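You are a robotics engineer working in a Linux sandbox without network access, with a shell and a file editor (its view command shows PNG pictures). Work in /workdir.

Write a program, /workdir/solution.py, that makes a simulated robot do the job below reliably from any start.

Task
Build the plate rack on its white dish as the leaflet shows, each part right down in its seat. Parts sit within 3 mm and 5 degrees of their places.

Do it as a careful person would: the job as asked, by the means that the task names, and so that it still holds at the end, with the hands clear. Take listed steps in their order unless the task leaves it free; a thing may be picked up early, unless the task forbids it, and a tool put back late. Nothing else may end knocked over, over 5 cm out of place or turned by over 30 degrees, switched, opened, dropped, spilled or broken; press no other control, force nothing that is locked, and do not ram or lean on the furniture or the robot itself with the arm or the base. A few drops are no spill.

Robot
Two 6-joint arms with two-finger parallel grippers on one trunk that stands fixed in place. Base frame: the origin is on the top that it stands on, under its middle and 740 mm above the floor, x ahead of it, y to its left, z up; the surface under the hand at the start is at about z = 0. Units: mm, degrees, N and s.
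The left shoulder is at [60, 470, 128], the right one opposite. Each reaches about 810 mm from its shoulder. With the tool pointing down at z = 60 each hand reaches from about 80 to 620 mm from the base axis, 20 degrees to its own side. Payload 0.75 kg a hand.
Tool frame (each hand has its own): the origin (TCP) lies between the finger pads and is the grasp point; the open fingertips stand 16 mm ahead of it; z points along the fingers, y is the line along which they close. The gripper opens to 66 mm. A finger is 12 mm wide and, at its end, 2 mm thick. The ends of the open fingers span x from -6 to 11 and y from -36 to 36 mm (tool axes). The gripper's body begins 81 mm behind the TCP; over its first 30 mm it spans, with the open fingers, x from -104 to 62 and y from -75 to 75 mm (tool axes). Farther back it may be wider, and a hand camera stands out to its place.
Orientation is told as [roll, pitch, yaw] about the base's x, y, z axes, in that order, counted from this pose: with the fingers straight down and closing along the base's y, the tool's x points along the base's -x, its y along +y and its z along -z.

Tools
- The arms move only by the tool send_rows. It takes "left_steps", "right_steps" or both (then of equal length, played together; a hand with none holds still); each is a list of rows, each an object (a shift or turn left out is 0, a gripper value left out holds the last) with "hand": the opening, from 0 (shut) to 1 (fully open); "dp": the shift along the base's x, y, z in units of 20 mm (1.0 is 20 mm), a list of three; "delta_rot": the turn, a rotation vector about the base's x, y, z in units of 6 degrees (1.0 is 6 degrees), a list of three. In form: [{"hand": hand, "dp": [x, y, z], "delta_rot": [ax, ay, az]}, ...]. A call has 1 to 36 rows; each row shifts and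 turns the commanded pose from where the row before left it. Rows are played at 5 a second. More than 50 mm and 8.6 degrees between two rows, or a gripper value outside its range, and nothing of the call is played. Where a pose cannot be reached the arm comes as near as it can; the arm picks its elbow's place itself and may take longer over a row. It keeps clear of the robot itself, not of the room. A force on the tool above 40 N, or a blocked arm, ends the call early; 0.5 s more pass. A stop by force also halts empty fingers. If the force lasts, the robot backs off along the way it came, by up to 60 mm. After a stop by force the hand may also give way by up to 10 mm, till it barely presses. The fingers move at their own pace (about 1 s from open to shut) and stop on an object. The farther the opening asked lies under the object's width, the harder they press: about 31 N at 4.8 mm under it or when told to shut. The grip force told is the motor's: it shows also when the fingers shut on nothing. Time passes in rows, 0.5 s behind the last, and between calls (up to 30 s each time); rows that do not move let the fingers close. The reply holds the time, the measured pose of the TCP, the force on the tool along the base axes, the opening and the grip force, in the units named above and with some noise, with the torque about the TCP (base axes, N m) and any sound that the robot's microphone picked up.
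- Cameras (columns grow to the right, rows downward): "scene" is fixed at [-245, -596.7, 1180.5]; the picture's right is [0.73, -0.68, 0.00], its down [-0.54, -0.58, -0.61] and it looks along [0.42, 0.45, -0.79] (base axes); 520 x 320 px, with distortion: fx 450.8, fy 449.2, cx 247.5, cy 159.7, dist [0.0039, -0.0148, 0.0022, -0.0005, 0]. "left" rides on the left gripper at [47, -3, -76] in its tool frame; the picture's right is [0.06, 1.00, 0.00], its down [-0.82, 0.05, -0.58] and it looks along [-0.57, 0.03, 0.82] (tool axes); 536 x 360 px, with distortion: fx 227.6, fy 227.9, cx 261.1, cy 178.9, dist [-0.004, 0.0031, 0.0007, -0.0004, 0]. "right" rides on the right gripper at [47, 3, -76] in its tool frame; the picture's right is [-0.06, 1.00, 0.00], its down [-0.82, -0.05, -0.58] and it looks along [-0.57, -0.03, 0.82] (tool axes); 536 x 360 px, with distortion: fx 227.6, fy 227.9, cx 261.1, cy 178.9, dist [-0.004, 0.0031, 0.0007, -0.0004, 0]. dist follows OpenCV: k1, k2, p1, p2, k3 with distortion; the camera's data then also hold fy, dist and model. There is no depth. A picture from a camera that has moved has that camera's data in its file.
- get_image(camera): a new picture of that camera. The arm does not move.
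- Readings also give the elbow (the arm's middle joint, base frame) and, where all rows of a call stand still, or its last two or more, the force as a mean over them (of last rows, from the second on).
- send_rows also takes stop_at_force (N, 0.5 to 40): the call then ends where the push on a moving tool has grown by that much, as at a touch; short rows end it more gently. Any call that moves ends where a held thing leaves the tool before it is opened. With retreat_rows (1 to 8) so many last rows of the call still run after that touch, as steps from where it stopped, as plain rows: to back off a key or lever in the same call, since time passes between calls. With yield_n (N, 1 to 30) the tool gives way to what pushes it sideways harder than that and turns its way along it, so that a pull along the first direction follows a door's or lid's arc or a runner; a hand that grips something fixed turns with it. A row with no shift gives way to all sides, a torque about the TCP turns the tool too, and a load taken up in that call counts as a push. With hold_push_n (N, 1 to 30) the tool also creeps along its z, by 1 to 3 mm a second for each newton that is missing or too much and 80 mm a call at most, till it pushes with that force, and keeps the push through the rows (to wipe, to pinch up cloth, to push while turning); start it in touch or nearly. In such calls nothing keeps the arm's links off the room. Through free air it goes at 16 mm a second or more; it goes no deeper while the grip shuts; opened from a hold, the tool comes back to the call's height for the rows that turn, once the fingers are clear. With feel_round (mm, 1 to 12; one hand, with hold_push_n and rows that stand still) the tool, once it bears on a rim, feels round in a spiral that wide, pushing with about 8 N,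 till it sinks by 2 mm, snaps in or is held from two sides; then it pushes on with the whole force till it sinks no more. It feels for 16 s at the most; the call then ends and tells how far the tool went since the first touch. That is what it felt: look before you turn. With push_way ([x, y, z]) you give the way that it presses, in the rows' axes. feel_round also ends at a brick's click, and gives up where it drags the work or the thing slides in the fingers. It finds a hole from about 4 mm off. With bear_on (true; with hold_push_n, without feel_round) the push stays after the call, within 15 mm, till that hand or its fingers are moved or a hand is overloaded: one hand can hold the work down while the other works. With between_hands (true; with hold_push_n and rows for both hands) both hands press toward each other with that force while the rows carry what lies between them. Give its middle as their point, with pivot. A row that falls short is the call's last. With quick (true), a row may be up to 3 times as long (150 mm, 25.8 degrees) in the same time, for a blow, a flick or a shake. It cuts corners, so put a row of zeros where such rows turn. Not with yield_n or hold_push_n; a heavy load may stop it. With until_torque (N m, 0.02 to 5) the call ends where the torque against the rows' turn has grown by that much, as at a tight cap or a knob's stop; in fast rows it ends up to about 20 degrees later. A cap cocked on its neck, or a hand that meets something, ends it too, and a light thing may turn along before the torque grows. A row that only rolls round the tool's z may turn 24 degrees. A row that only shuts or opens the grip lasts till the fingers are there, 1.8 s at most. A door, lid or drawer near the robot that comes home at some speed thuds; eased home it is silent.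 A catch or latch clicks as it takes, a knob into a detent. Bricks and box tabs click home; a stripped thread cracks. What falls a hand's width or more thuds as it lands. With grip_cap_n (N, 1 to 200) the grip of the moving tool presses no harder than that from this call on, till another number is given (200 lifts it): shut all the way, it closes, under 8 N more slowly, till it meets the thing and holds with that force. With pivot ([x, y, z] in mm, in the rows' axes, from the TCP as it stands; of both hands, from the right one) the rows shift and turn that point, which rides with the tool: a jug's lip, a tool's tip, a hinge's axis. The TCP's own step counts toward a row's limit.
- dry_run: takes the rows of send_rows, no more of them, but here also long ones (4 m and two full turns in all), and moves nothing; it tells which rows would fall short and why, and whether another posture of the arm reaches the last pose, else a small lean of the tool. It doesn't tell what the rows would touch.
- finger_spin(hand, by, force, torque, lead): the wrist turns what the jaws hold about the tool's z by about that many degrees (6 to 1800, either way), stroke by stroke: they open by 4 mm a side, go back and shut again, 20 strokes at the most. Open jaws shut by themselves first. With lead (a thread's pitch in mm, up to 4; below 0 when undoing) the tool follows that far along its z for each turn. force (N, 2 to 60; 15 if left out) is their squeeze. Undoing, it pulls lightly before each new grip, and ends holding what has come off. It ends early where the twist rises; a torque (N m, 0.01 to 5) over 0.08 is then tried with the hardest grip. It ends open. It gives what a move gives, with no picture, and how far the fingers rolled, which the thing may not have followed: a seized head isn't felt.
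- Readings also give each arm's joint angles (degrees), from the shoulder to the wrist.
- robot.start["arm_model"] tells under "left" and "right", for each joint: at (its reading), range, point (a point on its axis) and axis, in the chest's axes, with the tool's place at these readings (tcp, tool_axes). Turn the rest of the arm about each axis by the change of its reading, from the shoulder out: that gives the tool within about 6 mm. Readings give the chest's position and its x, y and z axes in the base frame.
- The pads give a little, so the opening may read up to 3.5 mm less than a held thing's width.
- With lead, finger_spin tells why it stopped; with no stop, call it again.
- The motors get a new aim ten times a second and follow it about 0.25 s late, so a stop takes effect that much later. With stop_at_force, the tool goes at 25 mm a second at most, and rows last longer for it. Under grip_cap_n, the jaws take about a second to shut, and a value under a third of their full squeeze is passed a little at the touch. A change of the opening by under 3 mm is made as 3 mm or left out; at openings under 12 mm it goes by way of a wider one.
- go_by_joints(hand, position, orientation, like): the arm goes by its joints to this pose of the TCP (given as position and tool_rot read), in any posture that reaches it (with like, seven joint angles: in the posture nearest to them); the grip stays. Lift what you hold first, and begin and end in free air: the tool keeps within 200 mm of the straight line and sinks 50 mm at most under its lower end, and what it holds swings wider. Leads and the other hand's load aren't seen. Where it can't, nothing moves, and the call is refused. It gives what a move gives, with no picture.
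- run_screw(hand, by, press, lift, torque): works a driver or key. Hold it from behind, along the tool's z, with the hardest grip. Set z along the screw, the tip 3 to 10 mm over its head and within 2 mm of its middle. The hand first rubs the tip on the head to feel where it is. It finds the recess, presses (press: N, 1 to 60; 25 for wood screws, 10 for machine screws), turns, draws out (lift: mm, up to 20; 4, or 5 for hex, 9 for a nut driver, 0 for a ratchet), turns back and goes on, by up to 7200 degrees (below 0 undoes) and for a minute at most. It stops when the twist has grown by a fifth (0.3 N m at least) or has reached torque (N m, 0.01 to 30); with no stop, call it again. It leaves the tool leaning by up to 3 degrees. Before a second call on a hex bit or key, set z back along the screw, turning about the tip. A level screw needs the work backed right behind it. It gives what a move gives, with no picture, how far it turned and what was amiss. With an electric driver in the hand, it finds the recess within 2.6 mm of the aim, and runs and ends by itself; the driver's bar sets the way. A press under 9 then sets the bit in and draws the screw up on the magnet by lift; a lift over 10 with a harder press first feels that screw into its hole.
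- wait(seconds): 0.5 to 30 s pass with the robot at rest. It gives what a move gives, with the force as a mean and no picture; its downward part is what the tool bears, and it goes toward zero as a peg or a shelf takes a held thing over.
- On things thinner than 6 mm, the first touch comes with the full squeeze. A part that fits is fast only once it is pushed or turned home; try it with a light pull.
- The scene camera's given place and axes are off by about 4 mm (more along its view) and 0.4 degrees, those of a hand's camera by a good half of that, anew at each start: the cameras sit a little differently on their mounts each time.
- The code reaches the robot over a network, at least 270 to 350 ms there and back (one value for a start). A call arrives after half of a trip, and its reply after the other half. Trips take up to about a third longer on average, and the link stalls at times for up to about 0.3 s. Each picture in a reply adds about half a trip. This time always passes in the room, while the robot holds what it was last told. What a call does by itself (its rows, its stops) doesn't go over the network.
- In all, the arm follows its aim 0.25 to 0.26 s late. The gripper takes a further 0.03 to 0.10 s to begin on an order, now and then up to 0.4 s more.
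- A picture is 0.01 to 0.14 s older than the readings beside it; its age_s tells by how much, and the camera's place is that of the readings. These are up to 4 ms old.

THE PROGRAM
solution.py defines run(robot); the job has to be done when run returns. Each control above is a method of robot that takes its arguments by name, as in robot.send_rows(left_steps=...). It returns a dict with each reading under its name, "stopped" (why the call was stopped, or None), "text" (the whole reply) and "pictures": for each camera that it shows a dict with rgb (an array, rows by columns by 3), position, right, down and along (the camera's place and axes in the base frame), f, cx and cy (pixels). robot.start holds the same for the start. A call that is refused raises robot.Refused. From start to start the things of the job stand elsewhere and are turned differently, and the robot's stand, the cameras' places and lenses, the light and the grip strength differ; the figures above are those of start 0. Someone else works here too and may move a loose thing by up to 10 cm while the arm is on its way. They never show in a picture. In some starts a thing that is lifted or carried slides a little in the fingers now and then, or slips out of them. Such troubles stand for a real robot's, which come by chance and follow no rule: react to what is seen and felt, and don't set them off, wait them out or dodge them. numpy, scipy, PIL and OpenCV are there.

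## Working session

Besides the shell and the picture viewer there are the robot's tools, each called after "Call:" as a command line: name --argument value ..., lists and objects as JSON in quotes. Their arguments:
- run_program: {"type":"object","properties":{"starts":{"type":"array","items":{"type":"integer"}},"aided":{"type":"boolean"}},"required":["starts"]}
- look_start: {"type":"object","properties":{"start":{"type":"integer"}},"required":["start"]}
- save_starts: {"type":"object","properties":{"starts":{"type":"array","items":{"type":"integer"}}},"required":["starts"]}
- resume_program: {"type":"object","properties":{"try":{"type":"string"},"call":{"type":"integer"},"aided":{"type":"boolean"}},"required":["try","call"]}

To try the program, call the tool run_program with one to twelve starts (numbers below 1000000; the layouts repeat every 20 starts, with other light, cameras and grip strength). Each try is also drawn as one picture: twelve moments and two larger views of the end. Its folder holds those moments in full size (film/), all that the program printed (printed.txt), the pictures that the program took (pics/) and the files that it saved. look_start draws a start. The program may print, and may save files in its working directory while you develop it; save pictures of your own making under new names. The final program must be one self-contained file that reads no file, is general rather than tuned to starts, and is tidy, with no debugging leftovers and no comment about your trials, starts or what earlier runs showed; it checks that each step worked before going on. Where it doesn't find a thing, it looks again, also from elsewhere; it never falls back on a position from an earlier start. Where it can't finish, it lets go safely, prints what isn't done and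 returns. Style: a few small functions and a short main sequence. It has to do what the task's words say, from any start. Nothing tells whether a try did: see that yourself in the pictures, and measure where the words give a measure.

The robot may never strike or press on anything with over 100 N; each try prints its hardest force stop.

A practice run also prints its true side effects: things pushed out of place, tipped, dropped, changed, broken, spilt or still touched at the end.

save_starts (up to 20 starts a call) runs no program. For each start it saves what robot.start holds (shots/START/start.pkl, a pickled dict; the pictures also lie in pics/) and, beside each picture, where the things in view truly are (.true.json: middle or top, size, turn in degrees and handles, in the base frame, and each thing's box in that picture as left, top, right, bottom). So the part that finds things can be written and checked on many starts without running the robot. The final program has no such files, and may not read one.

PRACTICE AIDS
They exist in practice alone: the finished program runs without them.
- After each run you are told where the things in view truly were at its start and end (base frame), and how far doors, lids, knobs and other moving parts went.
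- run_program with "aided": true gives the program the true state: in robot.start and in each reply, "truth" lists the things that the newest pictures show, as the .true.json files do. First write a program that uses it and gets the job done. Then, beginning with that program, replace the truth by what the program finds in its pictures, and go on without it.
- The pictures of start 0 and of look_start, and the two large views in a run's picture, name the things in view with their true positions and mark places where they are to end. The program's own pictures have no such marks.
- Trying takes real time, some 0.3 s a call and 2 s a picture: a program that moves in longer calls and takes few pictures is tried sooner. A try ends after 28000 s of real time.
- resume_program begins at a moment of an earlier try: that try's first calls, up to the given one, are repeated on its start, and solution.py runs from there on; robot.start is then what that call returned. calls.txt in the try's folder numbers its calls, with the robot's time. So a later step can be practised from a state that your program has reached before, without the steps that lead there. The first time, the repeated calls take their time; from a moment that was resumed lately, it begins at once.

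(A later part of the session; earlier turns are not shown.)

```bash
cd /workdir && cat src/g_skills.py
```

```text
# ---------------------------------------------------------------- choosing a move

Move = namedtuple("Move", "arm part take_turn grip seat set_turn")
NO_WAY = (np.inf, None)


def withdrawal(shape, in_hand):
    """How far the tool has to go back for its fingertips to be clear of a part that is at this pose in it."""
    points = apply(in_hand, shape.edges[:, :3])
    return 28 - points[abs(points[:, 0]) < 20, 2].min(initial=10)


def roomiest(points, tool, width):
    """The most room that the fingers can have round this width and among these points, and the opening for it."""
    return max((min((opening - width) / 2, *(clearance(points, tool @ at(z=-back), opening) for back in (0, 20, 45))),
                opening) for opening in np.minimum(width + np.array([16, 12, 8]), FULL_OPENING))


@lru_cache(None)
def easiest_turn(scene, arm, part, rank, seat):
    """The cost and the turn for a grip on a part that is in a seat, or else where it is now."""
    T, lift = (seat.place(), seat.overlook()) if seat else (part.T, LIFT)
    grip, best = GRIPS[part.kind][rank], NO_WAY
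    back = at(z=-withdrawal(part.shape, inv(grip.tool)) - 20)
    for turn in turns_of(part.kind):
        tool = T @ turn @ grip.tool
        fingers = apply(inv(scene.board) @ tool, np.vstack(finger_hulls(grip.width + 8)))
        q = arm.solve(tool) if tool[2, 2] < -0.42 and min(fingers[:, 2] - ground_under(fingers)) > -3.5 else None
        if q is not None and all(arm.solve(away, seed=q) is not None for away in (raised(tool, lift), tool @ back)):
            room = roomiest(obstacles(scene, part), tool, grip.width)[0]
            strain = 0.5 * abs(q[5]) + abs(q[3]) + 4 * max(0, 1 - q[2]) + 20 * max(0, 0.5 - q[4])
            best = min(best, (0.7 * (8 - room) + strain, turn) if room > 1.5 and q[4] > 0 else NO_WAY, key=first)
    return best


def easiest_move(scene, parts, source, seat):
    """The cost and the move that brings one of these parts into a seat, from a source or else from where it is."""
    best = NO_WAY
    for (rank, grip), arm, part in product(enumerate(GRIPS[seat.kind]), scene.arms, parts):
        cost, turns, start = 0.5 * min(rank, 14) + seat.setbacks * RANDOM.random(), {}, source or part.seat
        if grip.for_fallen and start and start.depth:
            continue
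        for place in (seat, source) if source else (source, seat):
            if cost < best[0]:
                more, turns[place] = easiest_turn(scene, arm, part, rank, place)
                cost += more
        if cost < best[0]:
            best = cost, Move(arm, part, turns[source], grip, seat, turns[seat])
    return best


def rests(scene, part, lie):
    """Free places on the board where a part can be put like this for a new grip; the taller, the more room it gets."""
    shape, points = part.shape, apply(inv(scene.board), obstacles(scene, part))
    for x, y, yaw in RANDOM.uniform((-100, -400, 0), (180, 400, 360), (5000, 3)):
        T = at(x, y, yaw=yaw) @ resting(part.kind, *lie)
        edges = apply(T, shape.edges[:, :3])
        if on_board(*edges.T[:2]).all():
            if box_distance(apply(inv(T), points[points[:, 2] > 0]), shape.boxes).min() > 15 + edges[:, 2].max() / 6:
                yield Seat.on(scene.dish, part.kind, 0, inv(scene.dish.T) @ scene.board @ T)


def easiest_way(scene, parts, source, seat, halfways, stops):
    """Like easiest_move, with so many stops at halfway places; gives the whole cost and the first move."""
    best = NO_WAY if stops else easiest_move(scene, parts, source, seat)
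    for halfway in halfways if stops else []:
        cost, move = easiest_move(scene, parts, source, halfway)
        if cost < best[0]:
            cost += easiest_way(scene, [move.part], halfway, seat, halfways, stops - 1)[0]
            best = min(best, (cost, move), key=first)
    return best


def ways(scene, parts, seat):
    """Tries ever longer ways into a seat: straight, by another seat, and by rests on the board."""
    halfways = [other for other in scene.seats(seat.kind) if not other.part and other is not seat]
    yield from (easiest_way(scene, parts, None, seat, halfways, stops) for stops in (0, 1))
    for lie in [(90, 0)] if seat.kind in SLENDER else [(0, 0), (0, 90), (0, 90), (90, 0)]:
        halfways += islice(rests(scene, parts[0], lie), 40)
    yield from (easiest_way(scene, parts[:1], None, seat, halfways, stops) for stops in (1, 2))


def next_move(scene, seat):
    """The first move of the shortest way to fill this seat, with a part that has gone astray before any other."""
    done = scene.rack[:scene.rack.index(seat)]
    parts = [part for part in scene.known() if part.kind == seat.kind and part.seat not in done]
    loose = [part for part in parts if not part.seat]
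    astray = [part for part in loose if part.kind in SLENDER or on_dish(*(inv(scene.dish.T) @ part.T)[:2, 3]) > 0]
    easiest_turn.cache_clear()
    for group in filter(None, (astray, parts)):
        for _, move in ways(scene, group, seat):
            if move:
                return move
    for part in loose:
        part.lose()
    raise Trouble(f"no arm can bring a {seat.kind} to its seat")


# ---------------------------------------------------------------- taking and setting parts

LIFT = 48
NUDGES = [(0, 0), (0, 0), (0, 1.2), (0, -1.2), (1.5, 0.6), (-1.5, -0.6), (1.5, -1.2), (-1.5, 1.2)]


def backed_off(scene, part, tool):
    """The tool drawn back from a part so far that it can open fully."""
    back, points = withdrawal(part.shape, inv(tool) @ part.T) + 20, obstacles(scene, part)
    poses = [tool @ at(z=-back - more) for more in range(0, 70, 10)]
    return next((T for T in poses if clearance(points, T, FULL_OPENING) > 8), poses[-1])


def approach(scene, move):
    """Brings the open fingers round a part, by sight."""
    arm, part, hold = move.arm, move.part, move.take_turn @ move.grip.tool
    make_way(scene, arm)
    arm.set_opening(FULL_OPENING)
    travel(scene, arm, backed_off(scene, part, part.T @ hold))
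    look(scene, arm, part, 0.7 if part.seat else 2)
    arm.move = move
    arm.set_opening(roomiest(obstacles(scene, part), part.T @ hold, move.grip.width)[1])
    for back in (withdrawal(part.shape, inv(hold)), 0):
        arm.settle(part.T @ hold @ at(z=-back), within=1.3)
        look(scene, arm, part, 0.3)
    arm.settle(part.T @ hold, within=1.3)


def grasp(scene, move):
    """Shuts the fingers on a part, whose own frame is then turned to suit the grip, and notes where it was."""
    arm, part, grip = move.arm, move.part, move.grip
    arm.close()
    if arm.opening < EMPTY or abs(arm.opening - grip.width + 1.5) > 3:
        raise Trouble(f"the fingers shut to {arm.opening} mm on the {part.kind}")
    misses = [(seat.depth, *seat.miss(part)) for seat in scene.seats(part.kind)]
    sunk = max([0] + [depth - above for depth, beside, above in misses if beside < 8])
    arm.origin = Seat.on(scene.dish, part.kind, sunk, inv(scene.dish.T) @ part.T @ move.take_turn)
    off = twist_of(inv(arm.tool()) @ part.T @ move.take_turn @ grip.tool) * (1, 0, 1, part.kind == "hoop", 1, 0)
    LOG('  grasp off', off[:3], np.degrees(off[3:]), 'op', arm.opening)
    part.unseat()
    scene.put(part, pose_of(off) @ inv(grip.tool), spread(0.5, 0.5, grip.tool), holder=arm)
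    arm.held, arm.load = part, WEIGHTS[part.kind]


def way_out(scene, arm):
    """Where to draw a part that leans among others, so that it catches on them the least, also as it then rises."""
    points, tool = obstacles(scene), arm.tool()

    def catching(shift):
        path = [*np.linspace(0, shift, 12), *(shift + np.arange(6, 120, 6)[:, None] * AXES[2])]
        rooms = [clearance(points, pose(step) @ tool, arm.opening, arm.held) for step in path]
        return np.maximum(5 - np.array(rooms), 0).sum() + np.linalg.norm(shift) / 10

    shifts = [shift for shift in RANDOM.uniform((-90, -90, 3), (90, 90, 50), (150, 3))
              if arm.solve(pose(shift) @ tool, seed=arm.q) is not None]
    return pose(min([np.zeros(3)] + shifts, key=catching)) @ tool


def lift(scene, arm):
    """Lifts the held part free and checks that it is still held well."""
    part = arm.held
    if part.kind in SLENDER and not arm.origin.depth:
        arm.slide(way_out(scene, arm), speed=4)
    arm.slide(raised(arm.tool(), max(LIFT, arm.origin.depth + 20)), speed=6)
    look(scene, arm, part, 1.3)
    slip = twist_of(inv(PADS) @ part.T @ arm.move.grip.tool @ PADS)
    if np.linalg.norm(slip[:3]) > 10 or np.linalg.norm(slip[3:]) > np.radians(12):
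        raise Trouble(f"the {part.kind} has slipped in the fingers")


def over(seat, turn, part, height, nudge=(0, 0)):
    """The tool pose that holds a part this high over its seat."""
    return at(*nudge, height) @ seat.place() @ turn @ inv(part.T)


def line_up(scene, arm, seat, turn, nudge):
    """Brings the feet of the held part down to just over their places, by sight."""
    part = arm.held
    for height in (14, 8):
        arm.slide(over(seat, turn, part, seat.depth + height, nudge))
        look(scene, arm, part, 0.2)
    arm.sink_to(over(seat, turn, part, seat.depth + 4, nudge), apply(part.T, FEET[part.kind]))


def lower(arm, goal):
    """Lowers the tool till it is at the goal, sinks no more or bears on something."""
    for _ in range(4):
        before = arm.tool()[2, 3]
        arm.slide(goal, speed=2.5)
        LOG('  lower', (arm.tool()[:3, 3] - goal[:3, 3]), arm.push)
        if arm.tool()[2, 3] - goal[2, 3] < 1.2 or before - arm.tool()[2, 3] < 0.8 or arm.push > 5:
            return


def thread_in(arm, seat, turn, nudge):
    """Lowers the held part in short steps, and no farther once it bears on something."""
    for depth in np.arange(2, min(seat.depth - 2, 20), 3.5):
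        arm.slide(over(seat, turn, arm.held, seat.depth - depth, nudge), speed=2.5)
        LOG('entered', depth, np.round(seat.miss(arm.held), 1), arm.push)
        if arm.push > 4:
            return
    lower(arm, over(seat, turn, arm.held, 0.7 if seat.kind in SLENDER else -1.5))


def feel_in(arm, seat):
    """Feels for the way in for a block that is caught, as long as that gets it deeper."""
    part, above = arm.held, np.inf
    while seat.depth and max(3.5, seat.depth / 4) < seat.miss(part)[1] < above - 2:
        above = seat.miss(part)[1]
        arm.feel_down()
        LOG('felt', np.round(seat.miss(part), 1))


def insert(scene, arm, seat, turn):
    """Brings the held part over a seat, lines it up by sight and lowers it in."""
    part = arm.held
    travel(scene, arm, over(seat, turn, part, seat.overlook()))
    look(scene, arm, part, 1)
    if seat in scene.rack:
        scene.lose_if_gone(scene.dish)
    if clearance(obstacles(scene), over(seat, turn, part, 0), arm.opening) < 0.5:
        raise Trouble(f"the {part.kind} is held so that the hand has no room at its seat")
    for nudge in np.add(NUDGES, (0, 0.7 * arm.sign * (part.kind == "rail"))):
        line_up(scene, arm, seat, turn, nudge)
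        thread_in(arm, seat, turn, nudge)
        if part.kind not in SLENDER:
            feel_in(arm, seat)
        look(scene, arm, part, 1)
        LOG('after lower', np.round(seat.miss(part), 1))
        if seat.miss(part)[1] < max(5, seat.depth / 4):
            return
        arm.slide(raised(arm.tool(), max(5, seat.depth + 22 - seat.miss(part)[1])))
        scene.drift(arm, 0, 2.5)
        look(scene, arm, part, 1.5)
    raise Trouble(f"the {part.kind} does not go into its seat")


def cage(arm, seated):
    """Lets a hoop come to rest between barely open fingers, clear of the one that would tip it as they open."""
    arm.set_opening(9.0)
    for _ in range(5):
        aside = (inv(arm.tool()) @ seated @ PADS)[1, 3] + 0.6
        LOG('  cage', round(aside, 1), arm.opening)
        if abs(aside) < 0.8:
            break
        arm.slide(arm.tool() @ at(y=aside))
    arm.send([{}] * 3)


def let_go(scene, arm):
    """Opens the fingers as far as there is room, and backs away."""
    part, width = arm.move.part, arm.move.grip.width
    if arm.held:
        scene.put(part, part.world(), spread(1, 1), part)
    arm.held, arm.load, arm.move = None, 0.0, None
    arm.set_opening(roomiest(obstacles(scene, part), arm.tool(), width)[1])
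    arm.slide(backed_off(scene, part, arm.tool()))
    arm.set_opening(FULL_OPENING)


def carry_out(scene, move):
    """Takes a part, sets it upright in its seat, lets go and looks whether it sits well."""
    arm, part, seat = move.arm, move.part, move.seat
    approach(scene, move)
    beside, above = seat.miss(part)
    grasp(scene, move)
    if beside > 6 or above > 3:
        lift(scene, arm)
        insert(scene, arm, seat, move.set_turn)
    seated = over(seat, seat.turn_for(part), part, 0)
    if part.kind == "hoop":
        cage(arm, seated)
    else:
        arm.settle(raised(seated, arm.tool()[2, 3] - seated[2, 3]), within=2.5)
    let_go(scene, arm)
    scene.put_in(part, seat)
    look(scene, arm, part, 0)
    if seat in scene.rack:
        seat.check()


def free_hand(scene, arm):
    """After a setback: puts back what is still held, or else lowers it till it touches, and lets go."""
    part = arm.move.part
    if arm.held:
        arm.close()
        try:
            if arm.opening >= EMPTY:
                insert(scene, arm, arm.origin, at())
        except Trouble:
            if arm.opening >= EMPTY:
                arm.touch_down(280, 4, 12)
    fell = arm.held and arm.opening < EMPTY
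    try:
        let_go(scene, arm)
    finally:
        part.lose()
        part.T = OUT_OF_THE_WAY @ part.T if fell else part.T


# ---------------------------------------------------------------- the job

THINGS = (["dish", "hoop stand", "peg stand", "cup"] + ["rail", "bar"] * 2 + ["divider stand", "divider"]
          + ["hoop"] * 6 + ["peg"] * 4)


def recover(scene):
    """Frees the hands, and looks for all parts whose place is no longer known."""
    for arm in scene.arms:
        if arm.move:
            free_hand(scene, arm)
    for thing in scene.things:
        if thing.lost:
            find(scene, thing, scene.arms)


def fill(scene, seat):
    """Makes moves till the seat has its part, trying anew after each setback."""
    for _ in range(10 - seat.setbacks):
        if seat.part:
            return
        try:
            recover(scene)
            carry_out(scene, next_move(scene, seat))
        except Trouble as trouble:
            print(f"Setback: {trouble}.")
            seat.setbacks += 1
    if not seat.part:
        raise Impasse(f"a {seat.kind} could not be set")


def inspect(scene):
    """Looks the rack over from both sides, and frees each seat whose slender part no longer sits well."""
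    seats = [seat for seat in scene.rack if seat.part and seat.kind in SLENDER]
    for seat in seats:
        scene.put_in(seat.part, seat)
    views_from(scene, lookouts(scene.arms, RACK_LOOKOUTS))
    for seat in seats:
        try:
            seat.check()
        except Trouble as trouble:
            print(f"Setback: {trouble}.")
            seat.setbacks += 1


def build(scene):
    """Fills the seats in the leaflet's order, with an inspection after each kind of slender part."""
    for kind in SLENDER:
        last = max(k for k, seat in enumerate(scene.rack) if seat.kind == kind)
        while not all(seat.part for seat in scene.rack[:last + 1]):
            for seat in scene.rack[:last + 1]:
                fill(scene, seat)
            inspect(scene)


def finish(scene):
    """Frees the hands, moves them clear and tells what isn't done."""
    for arm in sorted(scene.arms, key=lambda arm: not arm.move):
        try:
            if arm.move:
                free_hand(scene, arm)
            park(scene, arm)
        except Trouble as trouble:
            print(f"The {arm.side} arm is not parked: {trouble}.")
    undone = [seat.kind for seat in scene.rack if not seat.part or seat.part.lost or max(seat.miss(seat.part)) > 3]
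    print("Not in its seat: " + ", ".join(undone) + "." if undone else "The rack is built.")


def LOG(*a):
    pass


def run(robot):
    scene = Scene(robot, THINGS)
    try:
        survey(scene)
        build(scene)
    except (Trouble, Impasse, robot.Refused) as trouble:
        print(f"Giving up: {trouble}.")
    finish(scene)
```

```bash
cd /workdir && cat src/da_seats.py src/e_scene.py
```

```text
# ---------------------------------------------------------------- seats and grips

SLENDER = ("hoop", "peg", "divider")
WEIGHTS = dict(bar=0.08, rail=0.09, hoop=0.06, peg=0.01, cup=0.08, divider=0.02)
FEET = {kind: np.array([(-x, 0, 0), (x, 0, 0)], float)
        for kind, x in dict(bar=95, rail=100, hoop=46, peg=0, cup=65, divider=24.5).items()}


@lru_cache
def turns_of(kind):
    """The turns that leave a part as it was."""
    flips = [at()] + [at(z=SHAPES[kind].size[2], roll=180)] * (kind in ("peg", "divider"))
    return [flip @ at(yaw=yaw) for flip in flips for yaw in range(0, 360, 45 if kind == "peg" else 180)]


class Seat:
    """Where a part can be set: its x axis runs between two points of what bears it, and it sinks in so deep."""

    def __init__(self, kind, depth, *ends, offset=np.eye(4)):
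        self.kind, self.depth, self.ends, self.offset = kind, depth, ends, offset
        self.part, self.setbacks = None, 0

    @classmethod
    def on(cls, fixture, kind, depth, offset):
        return cls(kind, depth, (fixture, (-1, 0, 0)), (fixture, (1, 0, 0)), offset=offset)

    def bearers(self):
        return [bearer.part if isinstance(bearer, Seat) else bearer for bearer, _ in self.ends]

    def place(self):
        a, b = (apply(bearer.T, np.array(point)) for bearer, (_, point) in zip(self.bearers(), self.ends))
        return at(*(a + b) / 2, yaw=np.degrees(np.arctan2(*(b - a)[1::-1]))) @ self.offset

    def overlook(self):
        """The height from which the camera sees this seat past a held part."""
        return self.depth + 22 if self.kind in SLENDER else 85

    def fixture(self):
        bearer = self.bearers()[0]
        return bearer.seat.fixture() if bearer.seat else bearer

    def turn_for(self, part):
        """Of the ways round that a part can have in this seat, the nearest to the one that it has now."""
        return min(turns_of(self.kind), key=lambda turn: np.linalg.norm((self.place() @ turn - part.world())[:3, :3]))

    def miss(self, part):
        """How far a part's feet and middle are beside and above their places in this seat, at the most."""
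        points = np.vstack([FEET[self.kind], part.shape.size * (0, 0, 0.5)])
        offsets = apply(part.world(), points) - apply(self.place() @ self.turn_for(part), points)
        return np.linalg.norm(offsets[:, :2], axis=1).max(), offsets[:, 2].max()

    def check(self):
        """Frees the seat and raises Trouble unless its part has been seen to sit well."""
        part, (beside, above) = self.part, self.miss(self.part)
        LOG('  check', self.kind, round(beside, 1), round(above, 1), self.part.hits, 'lean', round(np.degrees(np.arccos(min(1, abs(part.T[2, 2])))), 1))
        lean, slack = np.degrees(np.arccos(min(1, abs(part.T[2, 2])))), 0.4 * self.setbacks
        if not part.hits or max(beside, above) > 2.8 + slack or lean > (1.5 if self.kind == "hoop" else 4) + slack:
            part.unseat()
            raise Trouble(f"the {self.kind} is {max(beside, above):.1f} mm and {lean:.1f} degrees off its seat"
                          if part.hits else f"the {self.kind} is not seen in its seat")


def rack_seats(dish):
    """All seats in the leaflet's order; like parts go from the far side of the arm that sets them."""
    bars = [Seat.on(dish, "bar", 8, at(0, y, DISH_FLOOR)) for y in BAR_FRAMES]
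    rails = [Seat("rail", 24, *[(bar, (x, 0, 16)) for bar in bars]) for x in (-BAR_NOTCH, BAR_NOTCH)]
    hoops = [Seat("hoop", 20.5, *[(rail, (x, 0, 15.5)) for rail in rails]) for x in RAIL_HOLES]
    pegs = [Seat("peg", 20, *[(bar, (x + side, 0, 20)) for side in (-1, 1)])
            for bar in bars[::-1] for x in (BAR_HOLE, -BAR_HOLE)]
    cup = Seat.on(dish, "cup", 8, at(0, CUP_FRAME, DISH_FLOOR))
    divider = Seat("divider", 81.5, (cup, (0, -25, 3.5)), (cup, (0, 25, 3.5)))
    return bars + rails + hoops + pegs + [cup, divider]


Grip = namedtuple("Grip", "tool width for_fallen", defaults=[False])


def upright_grips(width, height, shifts, leans):
    return [Grip(pointing_down(x, 0, height, pitch=lean), width) for x in shifts for lean in leans]


def lying_grips(kind, lie, width, spots, leans):
    """Grips for a fallen part that lean toward +x of its resting place, so that the hand can stand it up."""
    return [Grip(inv(lie @ resting(kind, 90)) @ at(*spot, pitch=lean) @ pointing_down(yaw=yaw), width, True)
            for spot in spots for lean in leans for yaw in (180, 0)]


def turning_grips(kind, shift, lean):
    """Grips for a block on its side or upside down; those that lean near its end can stand it on the other."""
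    _, width, tall = SHAPES[kind].size
    spot = inv(resting(kind, 180)) @ at(shift, 0, tall - 11, pitch=lean)
    upside_down = [Grip(spot @ pointing_down(yaw=yaw), width, True) for yaw in (180, 0)]
    on_its_side = [lying_grips(kind, at(yaw=yaw), tall, [(shift + 5, 0, 22.5)], [lean]) for yaw in (0, 180)]
    return upside_down + (sum(on_its_side, []) if tall < FULL_OPENING else [])


def rod_grips(kind, width, spots, rounds):
    """Grips with the fingertips, from these ways round, on rods that run along the z axes of these poses."""
    tools = [spot @ at(pitch=90 + lean, yaw=way) @ at(z=-12, yaw=flip)
             for spot, lean, way, flip in product(spots, (0, 40, -40), rounds, (0, 180))]
    return [Grip(tool, width, True) for tool in tools if clearance(SHAPES[kind].edges[:, :3], tool, width + 8) > 3.5]


TOP_AHEAD = at(yaw=90)
GRIPS = {
    "bar": upright_grips(18, 29, (0, -20, 20), (-10, -20, -30)) + upright_grips(18, 39, (0, -20, 20), [-20])
    + upright_grips(18, 29, [0], [30]) + turning_grips("bar", 64, 30) + turning_grips("bar", 0, 10),
    "rail": upright_grips(16, 24, (0, -25), (-20, -30, -40)) + upright_grips(16, 34, (0, -25), [-30])
    + upright_grips(16, 24, [0], [30]) + turning_grips("rail", 60, 30) + turning_grips("rail", 0, 10),
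    "hoop": [Grip(pointing_down(0, 0, 96, roll=-25) @ at(z=-10), 5.8)]
    + rod_grips("hoop", 5.8, [at(x, 0, 96, pitch=90) for x in (0, 22)] + [at(46, 0, z) for z in (75, 48, 15)],
                range(0, 360, 30)),
    "peg": upright_grips(10, 82, [0], (-10, 0, -20)) + rod_grips("peg", 10, [at(z=90), at(z=60)], [0]),
    "cup": [Grip(pointing_down(x, y, 76), 2.75) for x in (-22, 22) for y in (-26.6, 26.6)]
    + upright_grips(56, 64, [0], (0, -35, 35)) + turning_grips("cup", 30, 30)
    + lying_grips("cup", TOP_AHEAD, 2.75, [(39, -63.6, 32), (39, 63.6, 32)], [45]),
    "divider": upright_grips(4, 91, [0], (0, -15)) + upright_grips(4, 90, (-16, 16), (-45, 45))
    + lying_grips("divider", TOP_AHEAD, 49, [(35, 0, 14), (0, 0, 14)], (35, 45, 0)),
}


# ---------------------------------------------------------------- the furniture, in the board's frame

def on_board(x, y):
    """Whether points are over the board, whose frame is that of the dish as it first stands on it."""
    return (abs(x - 40) <= 160) & (abs(y) <= 430)


def on_dish(x, y):
    """How far points are within the dish's outline."""
    return np.minimum(115 - abs(x), 185 - abs(y))


def box_points(step, *spans):
    return np.mgrid[[slice(low, high + 1, step) for low, high in spans]].reshape(3, -1).T


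def ground_under(points):
    """The height of dish, board or table at these points."""
    x, y, _ = points.T
    return np.select([on_dish(x, y) > 10, on_dish(x, y) > 0, on_board(x, y)], [DISH_FLOOR, 14, 0], -BOARD_TOP)


GROUND = box_points(10, (-250, 380), (-600, 600), (0, 0))
GROUND[:, 2] = ground_under(GROUND) - 8
BOARD_EDGES = box_edges([(-120, 200, -430, 430, -BOARD_TOP, 0)], WOOD)
RIM_EDGES = box_edges(SHAPES["dish"].boxes[-4:], WHITE)
LEAFLET = np.array([(229 + 0.6 * z, y, z) for _, y, z in box_points(10, (0, 0), (-210, 220), (-16, 320))])
FURNITURE = np.vstack([GROUND, LEAFLET, box_points(20, (-250, 420), (WALL, WALL), (0, 440)),
                       box_points(20, (420, 420), (-600, WALL), (0, 440))])


# ---------------------------------------------------------------- what is known of the scene

GOOD_MATCH = 0.2
LEAST_EVIDENCE = {"hoop": 15, "peg": 12, "divider": 12, "divider stand": 25}
FIXTURES = ["dish", *STANDS]
OUT_OF_THE_WAY = at(z=-1000)


class Thing:
    """A part or a fixture; its pose T is in the base frame, or in the tool frame of the arm that holds it."""

    def __init__(self, kind, slot):
        self.kind, self.shape, self.slot = kind, SHAPES[kind], slot
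        self.T, self.holder, self.seat, self.lost = OUT_OF_THE_WAY @ at(300), None, None, True
        self.hits, self.samples, self.matched = 0, 0, False

    def world(self):
        return self.holder.tool() @ self.T if self.holder else self.T

    def twists(self, size):
        """How the thing moves with each number of the filter's state."""
        matrix = self.holder.twists(self.holder.q, size) if self.holder else np.zeros((6, size))
        matrix[:, self.slot] += adjoint(self.world())
        return matrix

    def doubt(self, amount):
        """The covariance of a slip between the fingers, a lean in the seat or a shift on the table, of about 1 mm."""
        if self.holder:
            slide, roll = (0.15 * amount, max(amount, 0.7)) if self.kind == "hoop" else (amount, 0.2 * amount)
            return spread((amount, 0.1 * amount, slide), (roll, 1.5 * amount, 0.2 * amount), inv(self.T) @ PADS)
        if self.kind in SLENDER and self.T[2, 2] > 0.9:
            return spread(amount / 4, amount * np.array([0.8, 0.4, 0.2]))
        middle = pose(self.shape.size * (0, 0, 0.5), self.T[:3, :3].T)
        return spread(amount * np.array([1, 1, 0.3]), amount * np.array([0.3, 0.3, 1]), middle)

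    def overlaps(self, shape, T):
        return (box_distance(apply(inv(self.world()) @ T, shape.edges[:, :3]), self.shape.boxes) < 2).mean() > 0.3

    def correct(self, change):
        if not self.lost:
            self.T = self.T @ pose_of(change)

    def unseat(self):
        if self.seat:
            self.seat.part, self.seat = None, None

    def lose(self):
        self.unseat()
        self.lost = True


class Scene:
    """The Kalman filter over both arms' errors and all things' poses."""

    def __init__(self, robot, kinds):
        self.arms = [Arm(robot, side, slice(36 * k, 36 * k + 36)) for k, side in enumerate(("left", "right"))]
        self.things = [Thing(kind, slice(72 + 6 * k, 78 + 6 * k)) for k, kind in enumerate(kinds)]
        self.dish, self.size = self.things[0], 72 + 6 * len(kinds)
        self.cov = np.diag(np.r_[np.tile(ARM_DOUBT.ravel(), 2), np.ones(6 * len(kinds))] ** 2)
        self.rack, self.stands, self.board = rack_seats(self.dish), [], OUT_OF_THE_WAY
        for stand in self.things:
            kind, depth, places = STANDS.get(stand.kind, (None, 0, []))
            for part, place in zip([part for part in self.things if part.kind == kind], places):
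                part.seat = Seat.on(stand, kind, depth, place)
                part.seat.part = part
                self.stands.append(part.seat)

    def known(self, *but):
        return [thing for thing in self.things if not thing.lost and thing not in but]

    def borne_by(self, fixture):
        """The parts that sit in a fixture, or in those parts, from the lowest up."""
        return [seat.part for seat in self.stands + self.rack if seat.part and seat.fixture() is fixture]

    def lose_if_gone(self, fixture):
        """Raises Trouble if the last picture should have shown much of a fixture and its parts, but did not."""
        group = [fixture] + self.borne_by(fixture)
        if sum(thing.samples * (-2 if thing.matched else 1) for thing in group) > 100:
            for thing in group:
                thing.lost = True
            raise Trouble(f"the {fixture.kind} is not seen where it was")

    def seats(self, kind):
        return [seat for seat in self.stands + self.rack if seat.kind == kind and None not in seat.bearers()]

    def put(self, thing, T, doubt, moves_with=None, holder=None):
        """Gives a thing a new pose, whose error is that of another thing plus a doubt."""
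        link = adjoint(inv(T)) @ moves_with.twists(self.size) if moves_with else np.zeros((6, self.size))
        rows = link @ self.cov
        self.cov[thing.slot], self.cov[:, thing.slot] = rows, rows.T
        self.cov[thing.slot, thing.slot] = rows @ link.T + doubt
        thing.T, thing.holder, thing.lost, thing.hits = T, holder, False, 0

    def put_in(self, part, seat):
        """Takes a part to be in this seat, with all the play that it has there."""
        height, lean = (0.2, (2, 1, 0.4)) if part.kind in SLENDER else (0.8, 0.3)
        self.put(part, seat.place(), spread((0.7, 0.6, height), lean), seat.bearers()[0])
        seat.part, part.seat = part, seat

    def loosen(self, thing, amount):
        self.cov[thing.slot, thing.slot] += thing.doubt(amount)
        thing.hits = 0

    def drift(self, arm, keep, scale=1.0):
        """Lets the part of an arm's error that its model doesn't explain fade to this share, and adds a new one."""
        numbers = np.arange(self.size)[arm.slot].reshape(6, 6)[DRIFT]
        arm.error[DRIFT] *= keep
        self.cov[numbers] *= keep
        self.cov[:, numbers] *= keep
        self.cov[numbers, numbers] += (1 - keep ** 2) * (scale * ARM_DOUBT[DRIFT]) ** 2

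    def seen_moving(self, view, things):
        """How things seem to move in a view, each in its own frame, with each number of the state."""
        camera = view.arm.twists(view.q, self.size, camera=True)
        return np.vstack([adjoint(inv(thing.world())) @ (thing.twists(self.size) - camera) for thing in things])

    def fuse(self, H, prior, twist, information):
        """Spreads a fitted twist, which had this prior covariance, over the whole state."""
        gain = self.cov @ H.T
        change = gain @ np.linalg.solve(prior, twist)
        self.cov -= gain @ np.linalg.solve(np.eye(len(prior)) + information @ prior, information) @ gain.T
        self.cov = (self.cov + self.cov.T) / 2
        for member in self.arms + self.things:
            member.correct(change[member.slot])

    def placed(self, view, things):
        into_camera = inv(view.camera())
        return [(thing.shape, into_camera @ thing.world()) for thing in things]

    def samples_in(self, view, thing):
        return len(visible_edges(view, *self.placed(view, [thing])[0], self.placed(view, self.known(thing)))[0])

    def update(self, view, group, least=GOOD_MATCH):
        """Corrects the state by those of these things that match the picture; False if none does."""
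        if not group:
            return False
        H = self.seen_moving(view, group)
        prior = H @ self.cov @ H.T + np.kron(np.eye(len(group)), spread(0.12, 0.06))
        twist, information, grades, _ = match(view, self.placed(view, group), prior,
                                              self.placed(view, self.known(*group)))
        if grades.min() < least:
            return self.update(view, [thing for thing, value in zip(group, grades) if value >= least], least)
        self.fuse(H, prior, twist, information)
        for thing in group:
            thing.hits, thing.matched = thing.hits + 1, True
        return True

    def observe(self, view, things):
        """Takes in a picture: first the things that are well known, all together, then each of the others."""
        arm, told = view.arm, view.arm.chain(view.q)[0]
        way = np.linalg.norm(step_between(arm.last_seen_from, told) * (1, 1, 1, 200, 200, 200))
        arm.last_seen_from = told
        self.drift(arm, np.exp(-(way + 1) / 100))
        for thing in things:
            thing.matched, thing.samples = False, self.samples_in(view, thing)
        things = sorted([thing for thing in things if thing.samples >= 12], key=lambda thing: -thing.samples)
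        steady = [thing for thing in things if thing.hits >= 2 and not thing.holder]
        if not self.update(view, steady) and sum(thing.samples for thing in steady) > 100:
            self.drift(arm, 0, 4)
            self.update(view, steady, 1.3 * GOOD_MATCH)
        for thing in things:
            if thing not in steady:
                self.update(view, [thing])

    def tried(self, view, thing, T, doubt, shape=None):
        """Fits a thing to a picture from a guess, and changes nothing; gives the evidence for it and its pose."""
        twist, _, grades, counts = match(view, [(shape or thing.shape, inv(view.camera()) @ T)], doubt,
                                         self.placed(view, self.known(thing)))
        return (grades[0] - GOOD_MATCH) * counts[0], T @ pose_of(twist)

    def follow_slip(self, view, part):
        """Tries out ways for a held part to have slid, turned or rolled, and enters one that fits clearly better."""
        pads, now = part.holder.tool() @ PADS, part.world()
        down = unit(pads[2, :3] * (-1, 0, -1))
        gain, slips = 1.35, [at(*depth * down, pitch=turn) for depth, turn in product((0, 9, 18), (-12, 0, 12))]
        if part.kind == "hoop":
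            gain, slips = 1.1, slips[:3] + [at(roll=turn) for turn in (-12, -8, -4, 4, 8, 12)]
        fits = [self.tried(view, part, pads @ slip @ inv(pads) @ now, part.doubt(2.5)) for slip in slips]
        merit, T = max([(0, now)] + [fit for fit in fits if (fit[1] @ inv(now) @ pads - pads)[2, 3] < 2], key=first)
        play = spread((0.7, 0.3, 0.7), (0.6, 1, 0.6), inv(part.T) @ PADS)
        if merit > gain * (max(self.tried(view, part, now, play)[0], 0) + 1.8):
            self.put(part, inv(part.holder.tool()) @ T, part.doubt(1.5), holder=part.holder)

    def guesses(self, view, thing, shape, attitudes):
        """Where a picture seems to show a thing, apart from the known ones: score, pose and view."""
        hulls = [apply(T, np.array(list(product(*box)))) for other, T in self.placed(view, self.known(thing))
                 for box in other.boxes]
        free = view.free_of([hull for hull in hulls if hull[:, 2].min() > 20], 2)
        return [(*guess, view) for attitude in attitudes for guess in likely_poses(view, shape, attitude, free)]

    def leaning_guesses(self, views, thing):
        """Where the pictures together seem to show a thing of rods, in any attitude, near its last place."""
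        rods = thing.shape.edges[thing.shape.edges[:, 13] > 0]
        rods = rods[np.unique(rods[:, :3], axis=0, return_index=True)[1][::2]]
        placed = [(other.shape.edges, other.world()) for other in self.known(thing)]
        placed += [(BOARD_EDGES, self.board), (RIM_EDGES, self.dish.T)]
        sights = []
        for view in views:
            leaflet = apply(inv(view.taken_from) @ self.board, LEAFLET)
            free = view.free_of([leaflet[leaflet[:, 2] > 20]] if leaflet[:, 2].max() > 20 else [], 2)
            sights.append((view, free * rod_evidence(view, int(rods[:, 12].max()), rods[0, 13], unexplained(view, placed))))
        spots = np.mgrid[-180:180:3, -180:180:3, 3:170:3].reshape(3, -1).T + thing.T[:3, 3] * (1, 1, 0)
        found = rod_poses(sights, rods, spots, lambda p: BOARD_TOP * on_board(*apply(inv(self.board), p).T[:2]).T)
        return [(score, T, max(sights, key=lambda sight: rod_support([sight], T[None], rods))[0]) for score, T in found]

    def detect(self, thing, views, attitudes, places=()):
        """Searches pictures for a thing at these places and wherever it may rest, and enters it if it is found."""
        shape = thing.shape
        for part in self.borne_by(thing):
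            shape = shape.plus(part.shape, inv(thing.T) @ part.seat.place())
        guesses = [guess for view in views for guess in self.guesses(view, thing, shape, attitudes)]
        guesses = sorted(guesses, key=first, reverse=True)[:10] + list(product([0], places, views))
        if thing.kind in ("hoop", "peg") and views:
            guesses += self.leaning_guesses(views, thing)
        rivals = self.known(thing, *[bearer for seat in self.seats(thing.kind) for bearer in seat.bearers()])
        best = (LEAST_EVIDENCE.get(thing.kind, 40), None, None)
        for _, T, view in guesses:
            merit, T = self.tried(view, thing, T, spread(4, (4, 4, 3), pose((0, 0, 0), T[:3, :3].T)), shape)
            if merit > 0 and not any(other.overlaps(shape, T) for other in rivals):
                merit += sum(self.tried(other, thing, T, spread(4, 1.5), shape)[0] for other in views if other is not view)
                LOG('  guess', thing.kind, round(_, 2), round(merit), T)
                best = max(best, (merit, T, view), key=first)
        if best[2]:
            self.adopt(thing, *best[1:], views)
        return best[2] is not None

    def adopt(self, thing, T, view, views):
        """Enters a thing that seems to be at T in one view, and refines its pose by all the views."""
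        if thing.kind == "peg" and not abs(T[2, 2]) > 0.95:
            T = T @ at(yaw=np.degrees(np.arctan2(-T[2, 0], T[2, 1])))
        if thing.kind not in FIXTURES:
            self.put(thing, T, spread(30, 10))
        elif thing.lost:
            level = at(*T[:2, 3], BOARD_TOP, yaw=np.degrees(np.arctan2(T[1, 0], T[0, 0])))
            self.put(thing, level, spread((30, 30, 0.2), (0.03, 0.03, 8)))
        H, noise = self.seen_moving(view, [thing]), spread(3, 1.5)
        prior = H @ self.cov @ H.T
        self.fuse(H, prior, prior @ np.linalg.solve(prior + noise, twist_of(inv(thing.T) @ T)), np.linalg.inv(noise))
        for other in sorted(views, key=lambda other: (other is not view, -self.samples_in(other, thing))):
            self.observe(other, [thing])
        for part in self.borne_by(thing):
            self.put_in(part, part.seat)
```

```bash
cd /workdir && cat src/b_shapes.py src/z_debug.py build.py sub.py
```

```text
# ---------------------------------------------------------------- shapes

WOOD, TEAL, PALE_TEAL, BLUE, WHITE, GREY, MIRROR, HOLE = range(8)


def spaced(a, b, step):
    a, b = np.array(a, float), np.array(b, float)
    length = np.linalg.norm(b - a)
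    count, margin = max(1, round(length / step)), min(1 / length, 0.4)
    return a + (margin + (1 - 2 * margin) * (np.arange(count) + 0.5) / count)[:, None] * (b - a)


def edge_rows(points, way, face_a, face_b, colour, radius=0, width=0):
    """Edge samples, one a row: point, direction, normals of its two faces, colour, a rod's radius and width."""
    vectors = [np.broadcast_to(v, points.shape) for v in (points, way, face_a, face_b)]
    return np.hstack(vectors + [np.tile([colour, radius, width], (len(points), 1))])


def box_edges(boxes, colour, steps=(4, 3, 4), above=-1.0):
    """The outer edges of a solid made of boxes (x0, x1, y0, y1, z0, z1)."""
    boxes = np.reshape(boxes, (-1, 3, 2)).astype(float)
    rows = []
    for box, i, side_j, side_k in product(boxes, range(3), (0, 1), (0, 1)):
        j, k = (i + 1) % 3, (i + 2) % 3
        ends = np.zeros((2, 3))
        ends[:, i], ends[:, j], ends[:, k] = box[i], box[j, side_j], box[k, side_k]
        points, a, b = spaced(*ends, steps[i]), AXES[j] * (2 * side_j - 1), AXES[k] * (2 * side_k - 1)
        buried = np.min([box_distance(points + 0.1 * way, boxes) for way in (a + b, a - b, b - a)], axis=0) == 0
        rows.append(edge_rows(points[~buried & (points[:, 2] > above)], AXES[i], a, b, colour))
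    return np.vstack(rows)


def rod_edges(path, radius, colour, width=0):
    """The two sides of a rod; with a width, each side only counts where the other one is seen too."""
    return np.vstack([edge_rows(spaced(a, b, 4), side * unit(np.subtract(b, a)), 0, 0, colour, radius, width)
                      for a, b in zip(path, path[1:]) for side in (1, -1)])


def ring_edges(centre, radius, colour, slopes=(90, 180), count=12):
    """A level circle between two faces, whose normals rise from the outward way by these degrees."""
    angles = (np.arange(count) + 0.5) * 2 * np.pi / count
    out = np.c_[np.cos(angles), np.sin(angles), 0 * angles]
    faces = [np.cos(slope) * out + np.sin(slope) * AXES[2] for slope in np.radians(slopes)]
    return edge_rows(centre + radius * out, np.cross(AXES[2], out), *faces, colour)


def tip_edges(centre, radius, colour):
    """The outline of an upright rod's rounded end."""
    rows = ring_edges(centre, 0, colour, count=16)
    return edge_rows(rows[:, :3], rows[:, 3:6], 0, 0, colour, radius)


def box_distance(points, boxes):
    """How far each point lies from the nearest box."""
    outside = np.maximum(boxes[:, :, 0] - points[:, None], points[:, None] - boxes[:, :, 1])
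    return np.linalg.norm(np.maximum(outside, 0), axis=2).min(axis=1)


def walls(x, y, thickness, z0, z1, shift=0.0):
    """Four boxes round an opening of half sizes x and y, shifted along y."""
    X, y0, y1 = x + thickness, shift - y, shift + y
    return [(-X, X, y0 - thickness, y0, z0, z1), (-X, X, y1, y1 + thickness, z0, z1),
            (-X, -x, y0, y1, z0, z1), (x, X, y0, y1, z0, z1)]


class Shape:
    """Edges to match in pictures, and boxes that hide what is behind them; the origin is under the middle."""

    def __init__(self, edges, boxes):
        self.edges = np.vstack(edges)
        self.boxes = np.reshape(boxes, (-1, 3, 2)).astype(float)
        self.size = self.boxes[:, :, 1].max(axis=0) - self.boxes[:, :, 0].min(axis=0)

    def plus(self, other, T):
        """This shape together with another at a pose that is square to its axes."""
        edges = other.edges[::2] @ block_diag(*[T[:3, :3].T] * 4, AXES) + np.r_[T[:3, 3], np.zeros(12)]
        boxes = np.sort(T[:3, :3] @ other.boxes + T[:3, 3:])
        return Shape([self.edges, edges], np.vstack([self.boxes, boxes]))


DISH_FLOOR, BAR_FRAMES, CUP_FRAME = 6.0, (-61.0, 139.0), -133.2
BAR_NOTCH, BAR_HOLE, RAIL_NOTCH, RAIL_HOLES = 46.0, 80.0, 100.0, np.arange(-75.0, 76, 30)


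def dish_shape():
    frames = [box for y in BAR_FRAMES for box in walls(96.3, 9.75, 3.74, DISH_FLOOR, 14, y)]
    frames += walls(66, 28.85, 3.74, DISH_FLOOR, 14, CUP_FRAME)
    return Shape([box_edges(frames, BLUE, (5, 1.7, 4), DISH_FLOOR + 1.5)], frames + walls(102.4, 171, 8.6, 0, 13.8))


def beam_shape(x, y, whole, notched, notch, gap, holes, radius):
    """A wooden beam: one layer of it is whole, the other has two notches, and its top has holes."""
    spans = [(-x, -notch - gap), (gap - notch, notch - gap), (notch + gap, x)]
    boxes = [(-x, x, -y, y, *whole)] + [(*span, -y, y, *notched) for span in spans]
    return Shape([box_edges(boxes, WOOD)] + [ring_edges(hole, radius, HOLE) for hole in holes], boxes)


def hoop_shape():
    """The steel of the top looks grey, while the legs mirror what is round them."""
    bend = [(36 + 10 * np.sin(a), 0, 86 + 10 * np.cos(a)) for a in np.radians([0, 30, 60, 90])]
    edges = [rod_edges([(-x, y, z) for x, y, z in bend[::-1]] + bend, 2.9, GREY, 5.8)]
    boxes = [(-40, 40, -2.3, 2.3, 93.7, 98.3)]
    for x in (-46, 46):
        edges += [rod_edges([(x, 0, 86), (x, 0, 3)], 2.9, MIRROR), tip_edges((x, 0, 3), 2.9, MIRROR)]
        boxes.append((x - 2.3, x + 2.3, -2.3, 2.3, 0, 90))
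    return Shape(edges, boxes)


def cup_shape():
    sides = walls(62.25, 25.25, 2.75, 0, 85)
    ribs = [(x - 1.75, x + 1.75, y - 2.25, y + 2.25, 0, 82.9) for x in (-4.5, 4.5) for y in (-23, 23)]
    sides.append((-62.25, 62.25, -25.25, 25.25, 0, 3.5))
    return Shape([box_edges(sides, TEAL), box_edges(ribs, TEAL, (1.5,) * 3, 82.7)], sides + ribs)


def peg_shape():
    ends = [ring_edges((0, 0, 55 + up * z), radius, PALE_TEAL, up * np.array(slopes), 20)
            for up in (-1, 1) for z, radius, slopes in ((55, 3.8, (90, 45)), (53.8, 5, (45, 0)))]
    return Shape([rod_edges([(0, 0, 1), (0, 0, 109)], 5, PALE_TEAL)] + ends, [(-3.5, 3.5, -3.5, 3.5, 0, 110)])


def block_shape(colour, *boxes, steps=(4, 3, 4)):
    return Shape([box_edges(boxes, colour, steps)], boxes)


SHAPES = {
    "dish": dish_shape(),
    "bar": beam_shape(95, 9, (0, 25.4), (25.4, 40), BAR_NOTCH, 8.36, [(x, 0, 39.5) for x in (-80, 80)], 5.35),
    "rail": beam_shape(125, 8, (10.3, 36), (0, 10.3), RAIL_NOTCH, 9.6, [(x, 0, 35.25) for x in RAIL_HOLES], 3.45),
    "hoop": hoop_shape(),
    "peg": peg_shape(),
    "cup": cup_shape(),
    "divider": block_shape(WHITE, (-24.5, 24.5, -2, 2, 0, 100), steps=(4, 0.6, 4)),
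    "hoop stand": block_shape(WOOD, *[(x - 8.2, x + 8.2, -108.4, 108.4, 0, 31) for x in (-45.8, 45.8)]),
    "peg stand": block_shape(WOOD, (-95, 95, -10, 10, 0, 31)),
    "divider stand": block_shape(WOOD, (-31, 31, -8.9, 8.9, 0, 19.8)),
}
STANDS = {"hoop stand": ("hoop", 27, [at(0, y, 4) for y in range(-90, 91, 36)]),
          "peg stand": ("peg", 27, [at(x, 0, 4) for x in range(-72, 73, 48)]),
          "divider stand": ("divider", 20, [at()])}
LIES = {"bar": [(0, 0), (90, 0), (180, 0), (0, 90)], "rail": [(0, 0), (90, 0), (180, 0), (0, 90)],
        "cup": [(0, 0), (90, 0), (180, 0), (0, 90)], "peg": [(0, 0), (90, 0)], "hoop": [(90, 0)], "divider": [(90, 0), (0, 90)]}


def resting(kind, roll=0, pitch=0):
    """The pose of a thing that rests on z = 0 with its middle over the origin, turned as one of its LIES tells."""
    size, turn = SHAPES[kind].size, at(roll=roll, pitch=pitch)
    return raised(turn @ at(z=-size[2] / 2), abs(turn[2, :3]) @ size / 2)


def finger_hulls(opening):
    """The corners of the two fingers and their knuckles in the tool frame."""
    back = [(-27, 6.5, -54), (-27, 25, -54), (19, 19, -35)]
    finger = back + [(7.5, 0, 17), (-2.5, 0, 17), (7.5, 2, 17), (19, 4, -35)]
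    knuckle = back + [(26.7, 5, -47), (26.4, 23, -45), (27, 25, -50), (24, 24.5, -57), (18, 26, -67), (18, 6, -67)]
    return [np.add(hull, (0, opening / 2, 0)) * (1, side, 1) for hull in (finger, knuckle) for side in (1, -1)]


def hand_boxes(opening):
    """Boxes that hold the fingers, the gripper's body and its camera, in the tool frame."""
    slices = [(-6, 11, 4, 11, 17), (-7, 11, 6, 5, 11), (-9, 12, 8, -1, 5), (-11, 13, 10, -8, -1),
              (-15, 16, 14, -20, -8), (-20, 19, 19, -35, -20), (-30, 28, 26, -81, -35)]
    fingers = [(x0, x1, *sorted([side * opening / 2, side * (opening / 2 + thick)]), z0, z1)
               for x0, x1, thick, z0, z1 in slices for side in (1, -1)]
    body = [(-104, 62, -75, 75, -160, -81), (-55, 55, -55, 55, -240, -160), (30, 72, -25, 25, -120, -66)]
    return np.reshape(fingers + body, (-1, 3, 2))


def clearance(points, tool, opening, held=None):
    """How near the points come to the hand at this pose and to what it holds; 30 if all are farther off."""
    nearest = 30.0
    for T, boxes in [(tool, hand_boxes(opening))] + ([(tool @ held.T, held.shape.boxes)] if held else []):
        local = apply(inv(T), points)
        near = ((local > boxes[:, :, 0].min(axis=0) - 30) & (local < boxes[:, :, 1].max(axis=0) + 30)).all(axis=1)
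        nearest = min(nearest, box_distance(local[near], boxes).min(initial=30))
    return nearest


import pickle, traceback, time, os, sys, json
np.set_printoptions(suppress=True, linewidth=220, precision=1)
import warnings; warnings.filterwarnings('ignore', 'Gimbal')
class Rec:
    def __init__(s, robot): s.r = robot; s.start = robot.start; s.Refused = robot.Refused; s.n = 0; s.log = []; s.truth = robot.start.get('truth'); s.clock = 0
    def __getattr__(s, name):
        f = getattr(s.r, name)
        def g(**kw):
            out = f(**kw); s.n += 1
            o = {k: v for k, v in out.items() if k not in ('pictures', 'text')}
            o['pictures'] = {c: {k: v for k, v in p.items() if k != 'rgb'} for c, p in out.get('pictures', {}).items()}
            if out.get('stopped') or 'sound' in out.get('text', '') or 'heard' in out.get('text', ''): LOG('!!', out.get('stopped'), [l for l in out['text'].splitlines() if 'sound' in l or 'heard' in l])
            s.log.append((name, kw, o)); s.clock = out.get('clock', s.clock)
            if name == 'get_image': s.truth = out.get('truth')
            return out
        return g
    def __reduce__(s): return (dict, ())
import types
_m = types.ModuleType('prog'); sys.modules['prog'] = _m
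for _c in (Scene, Thing, Arm, Shape, Seat, View, Grip, Move): _c.__module__ = 'prog'; setattr(_m, _c.__name__, _c)
REC = None; LF = None; DS = []
def LOG(*a):
    print('%4d %5.0f' % (REC.n, REC.clock), *[show(x) if getattr(x, 'shape', 0) == (4, 4) else x for x in a], file=LF, flush=True)
def show(T): return np.r_[T[:3, 3], Rotation.from_matrix(T[:3, :3]).as_euler('xyz', degrees=True)].round(1)
def overlay(scene, view, s=2):
    m = cv2.resize(np.clip(view.image ** .8 * 230, 0, 255).astype(np.uint8), None, fx=s, fy=s, interpolation=cv2.INTER_CUBIC)
    C = inv(view.camera()); placed = {t: (t.shape, C @ t.world()) for t in scene.known()}; out = {}
    for t in placed:
        e = visible_edges(view, *placed[t], [p for k, p in placed.items() if k is not t])
        if len(e[0]) < 1: continue
        off, su = edges_across(view, *e[:5], 3); q = (su * np.exp(-.5 * (off / .8) ** 2)).max(1); out[t] = (len(q), q.mean())
        for (u, w), c in zip(e[0], q): cv2.circle(m, (int((u + .5) * s), int((w + .5) * s)), 1, (0, 255, 0) if c > .2 else (255, 0, 255), -1)
    return m, out
NAMES = dict(bar='cross bar', rail='long rail', hoop='plate hoop', peg='glass peg', cup='cutlery cup', divider='cup divider')
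def true_of(scene, t):
    tr = REC.truth
    if not tr or t.kind not in NAMES: return ''
    tr = tr['things'] if isinstance(tr, dict) else tr
    D = at(305.5, 0, 16) @ inv(scene.dish.T); c = apply(D @ t.world(), t.shape.size * (0, 0, .5))
    c0 = [x for x in tr if x['name'] == NAMES[t.kind]]
    if not c0: return ''
    x = min(c0, key=lambda x: np.linalg.norm(c - x['centre']))
    return 'true %s yaw %s tilt %s err %s' % (np.array(x['centre']), x['yaw'], x['tilt'], (c - x['centre']).round(1))
LAST = []
_picture = Arm.picture
def _pic(arm): LAST[:] = [_picture(arm)]; return LAST[0]
Arm.picture = _pic
def report(scene, part=None, shift=0):
    v = LAST.pop(); arm = v.arm
    m, out = overlay(scene, v); cv2.putText(m, str(REC.n), (8, 30), 0, 1, (255, 255, 0), 2)
    cv2.imwrite('ov_%04d.jpg' % REC.n, m[:, :, ::-1], [1, 88])
    LOG('look', arm.side[0], show(arm.tool()), 'op', arm.opening, ' '.join('%s%s:%d/%.2f' % (t.kind[:3], '' if t.matched else '?', *x) for t, x in out.items() if x[0] > 40 or t is part))
    if part: LOG('    ', part.kind, 'held' if part.holder else '', show(part.T), 'dish:', show(inv(scene.dish.T) @ part.world()), true_of(scene, part))
    DS.append(dict(n=REC.n, shift=shift, lens={k: x for k, x in v.lens.items() if k != 'rgb'}, side=arm.side, opening=arm.opening, tool=arm.tool(), mount=arm.mount(), white=arm.white,
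                   things=[(t.kind, t.world(), t.holder is arm, t is part, t.matched) for t in scene.known()], truth=REC.truth))
_look = look
def look(scene, arm, part, shift):
    LAST.clear()
    try: return _look(scene, arm, part, shift)
    finally:
        if LAST: report(scene, part, shift)
_views_from = views_from
def views_from(scene, spots):
    out = []
    for spot in spots:
        LAST.clear(); out += _views_from(scene, [spot])
        if LAST and not scene.dish.lost: report(scene)
    return out
def logged(name):
    f = globals()[name]
    def g(*a, **k):
        LOG('>', name)
        try: return f(*a, **k)
        except Trouble as e: LOG('TROUBLE in', name, e); raise
    globals()[name] = g
for _n in ('approach', 'grasp', 'lift', 'insert', 'let_go', 'free_hand', 'find', 'inspect', 'next_move'): logged(_n)
_carry_out = carry_out
def carry_out(scene, move):
    LOG('=== move', move.seat.kind, scene.rack.index(move.seat) if move.seat in scene.rack else show(move.seat.place()), move.arm.side, 'grip', [g is move.grip for g in GRIPS[move.seat.kind]].index(True))
    try: return _carry_out(scene, move)
    except Trouble as e: LOG('SETBACK', e); raise
_recover = recover
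def recover(scene):
    if not any(a.move for a in scene.arms): pickle.dump(scene, open('snap_%04d.pkl' % REC.n, 'wb'))
    return _recover(scene)
_run = run
RESUME = None
def run(robot):
    global REC, LF
    REC = Rec(robot); LF = open('log.txt', 'w'); t0 = time.process_time()
    try:
        if RESUME:
            scene = pickle.load(open(RESUME, 'rb')); REC.n = int(RESUME[-8:-4])
            for a in scene.arms: a.robot = REC
            if not hasattr(scene, 'board'): scene.board = scene.dish.T
            for t in scene.things: t.shape = SHAPES[t.kind]
            for a in scene.arms: a.push = 0; a.sign = np.sign(a.hinges[0, 1])
            try: globals().get('experiment', build)(scene)
            except (Trouble, Impasse) as e: print('Giving up', e)
            finish(scene)
        else: _run(REC)
    except Exception as e:
        LOG(traceback.format_exc()); print('EXC', REC.n, repr(e))
    finally:
        pickle.dump(REC.log, open('rec.pkl', 'wb')); pickle.dump(DS, open('ds.pkl', 'wb')); print('calls', REC.n, 'clock', REC.clock, 'cpu', round(time.process_time() - t0))
import glob,sys
parts=sorted(glob.glob('/workdir/src/[a-y]*_*.py'))
s=''.join(open(p).read() for p in parts).rstrip()+'\n'
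open('/workdir/prog.py','w').write(s)
if len(sys.argv)>1:
    if sys.argv[1]=='debug': s+='\n\n'+open('/workdir/src/z_debug.py').read()
    if len(sys.argv)>2: s=s.replace('RESUME = None','RESUME = %r'%('/workdir/runs/%s/snap_%04d.pkl'%(sys.argv[2],int(sys.argv[3]))))
    open('/workdir/solution.py','w').write(s)
print(len(s.splitlines()),'lines')
import glob
def sub(*args,n=1):
    a,b=args[-2:]
    fs=[p for p in sorted(glob.glob('/workdir/src/*.py')) if a in open(p).read() and (len(args)==2 or p.split('/')[-1].startswith(args[0]+'_'))]
    assert len(fs)==1,(fs,a)
    s=open(fs[0]).read(); assert n!=1 or s.count(a)==1,('many',fs,a); open(fs[0],'w').write(s.replace(a,b))
```

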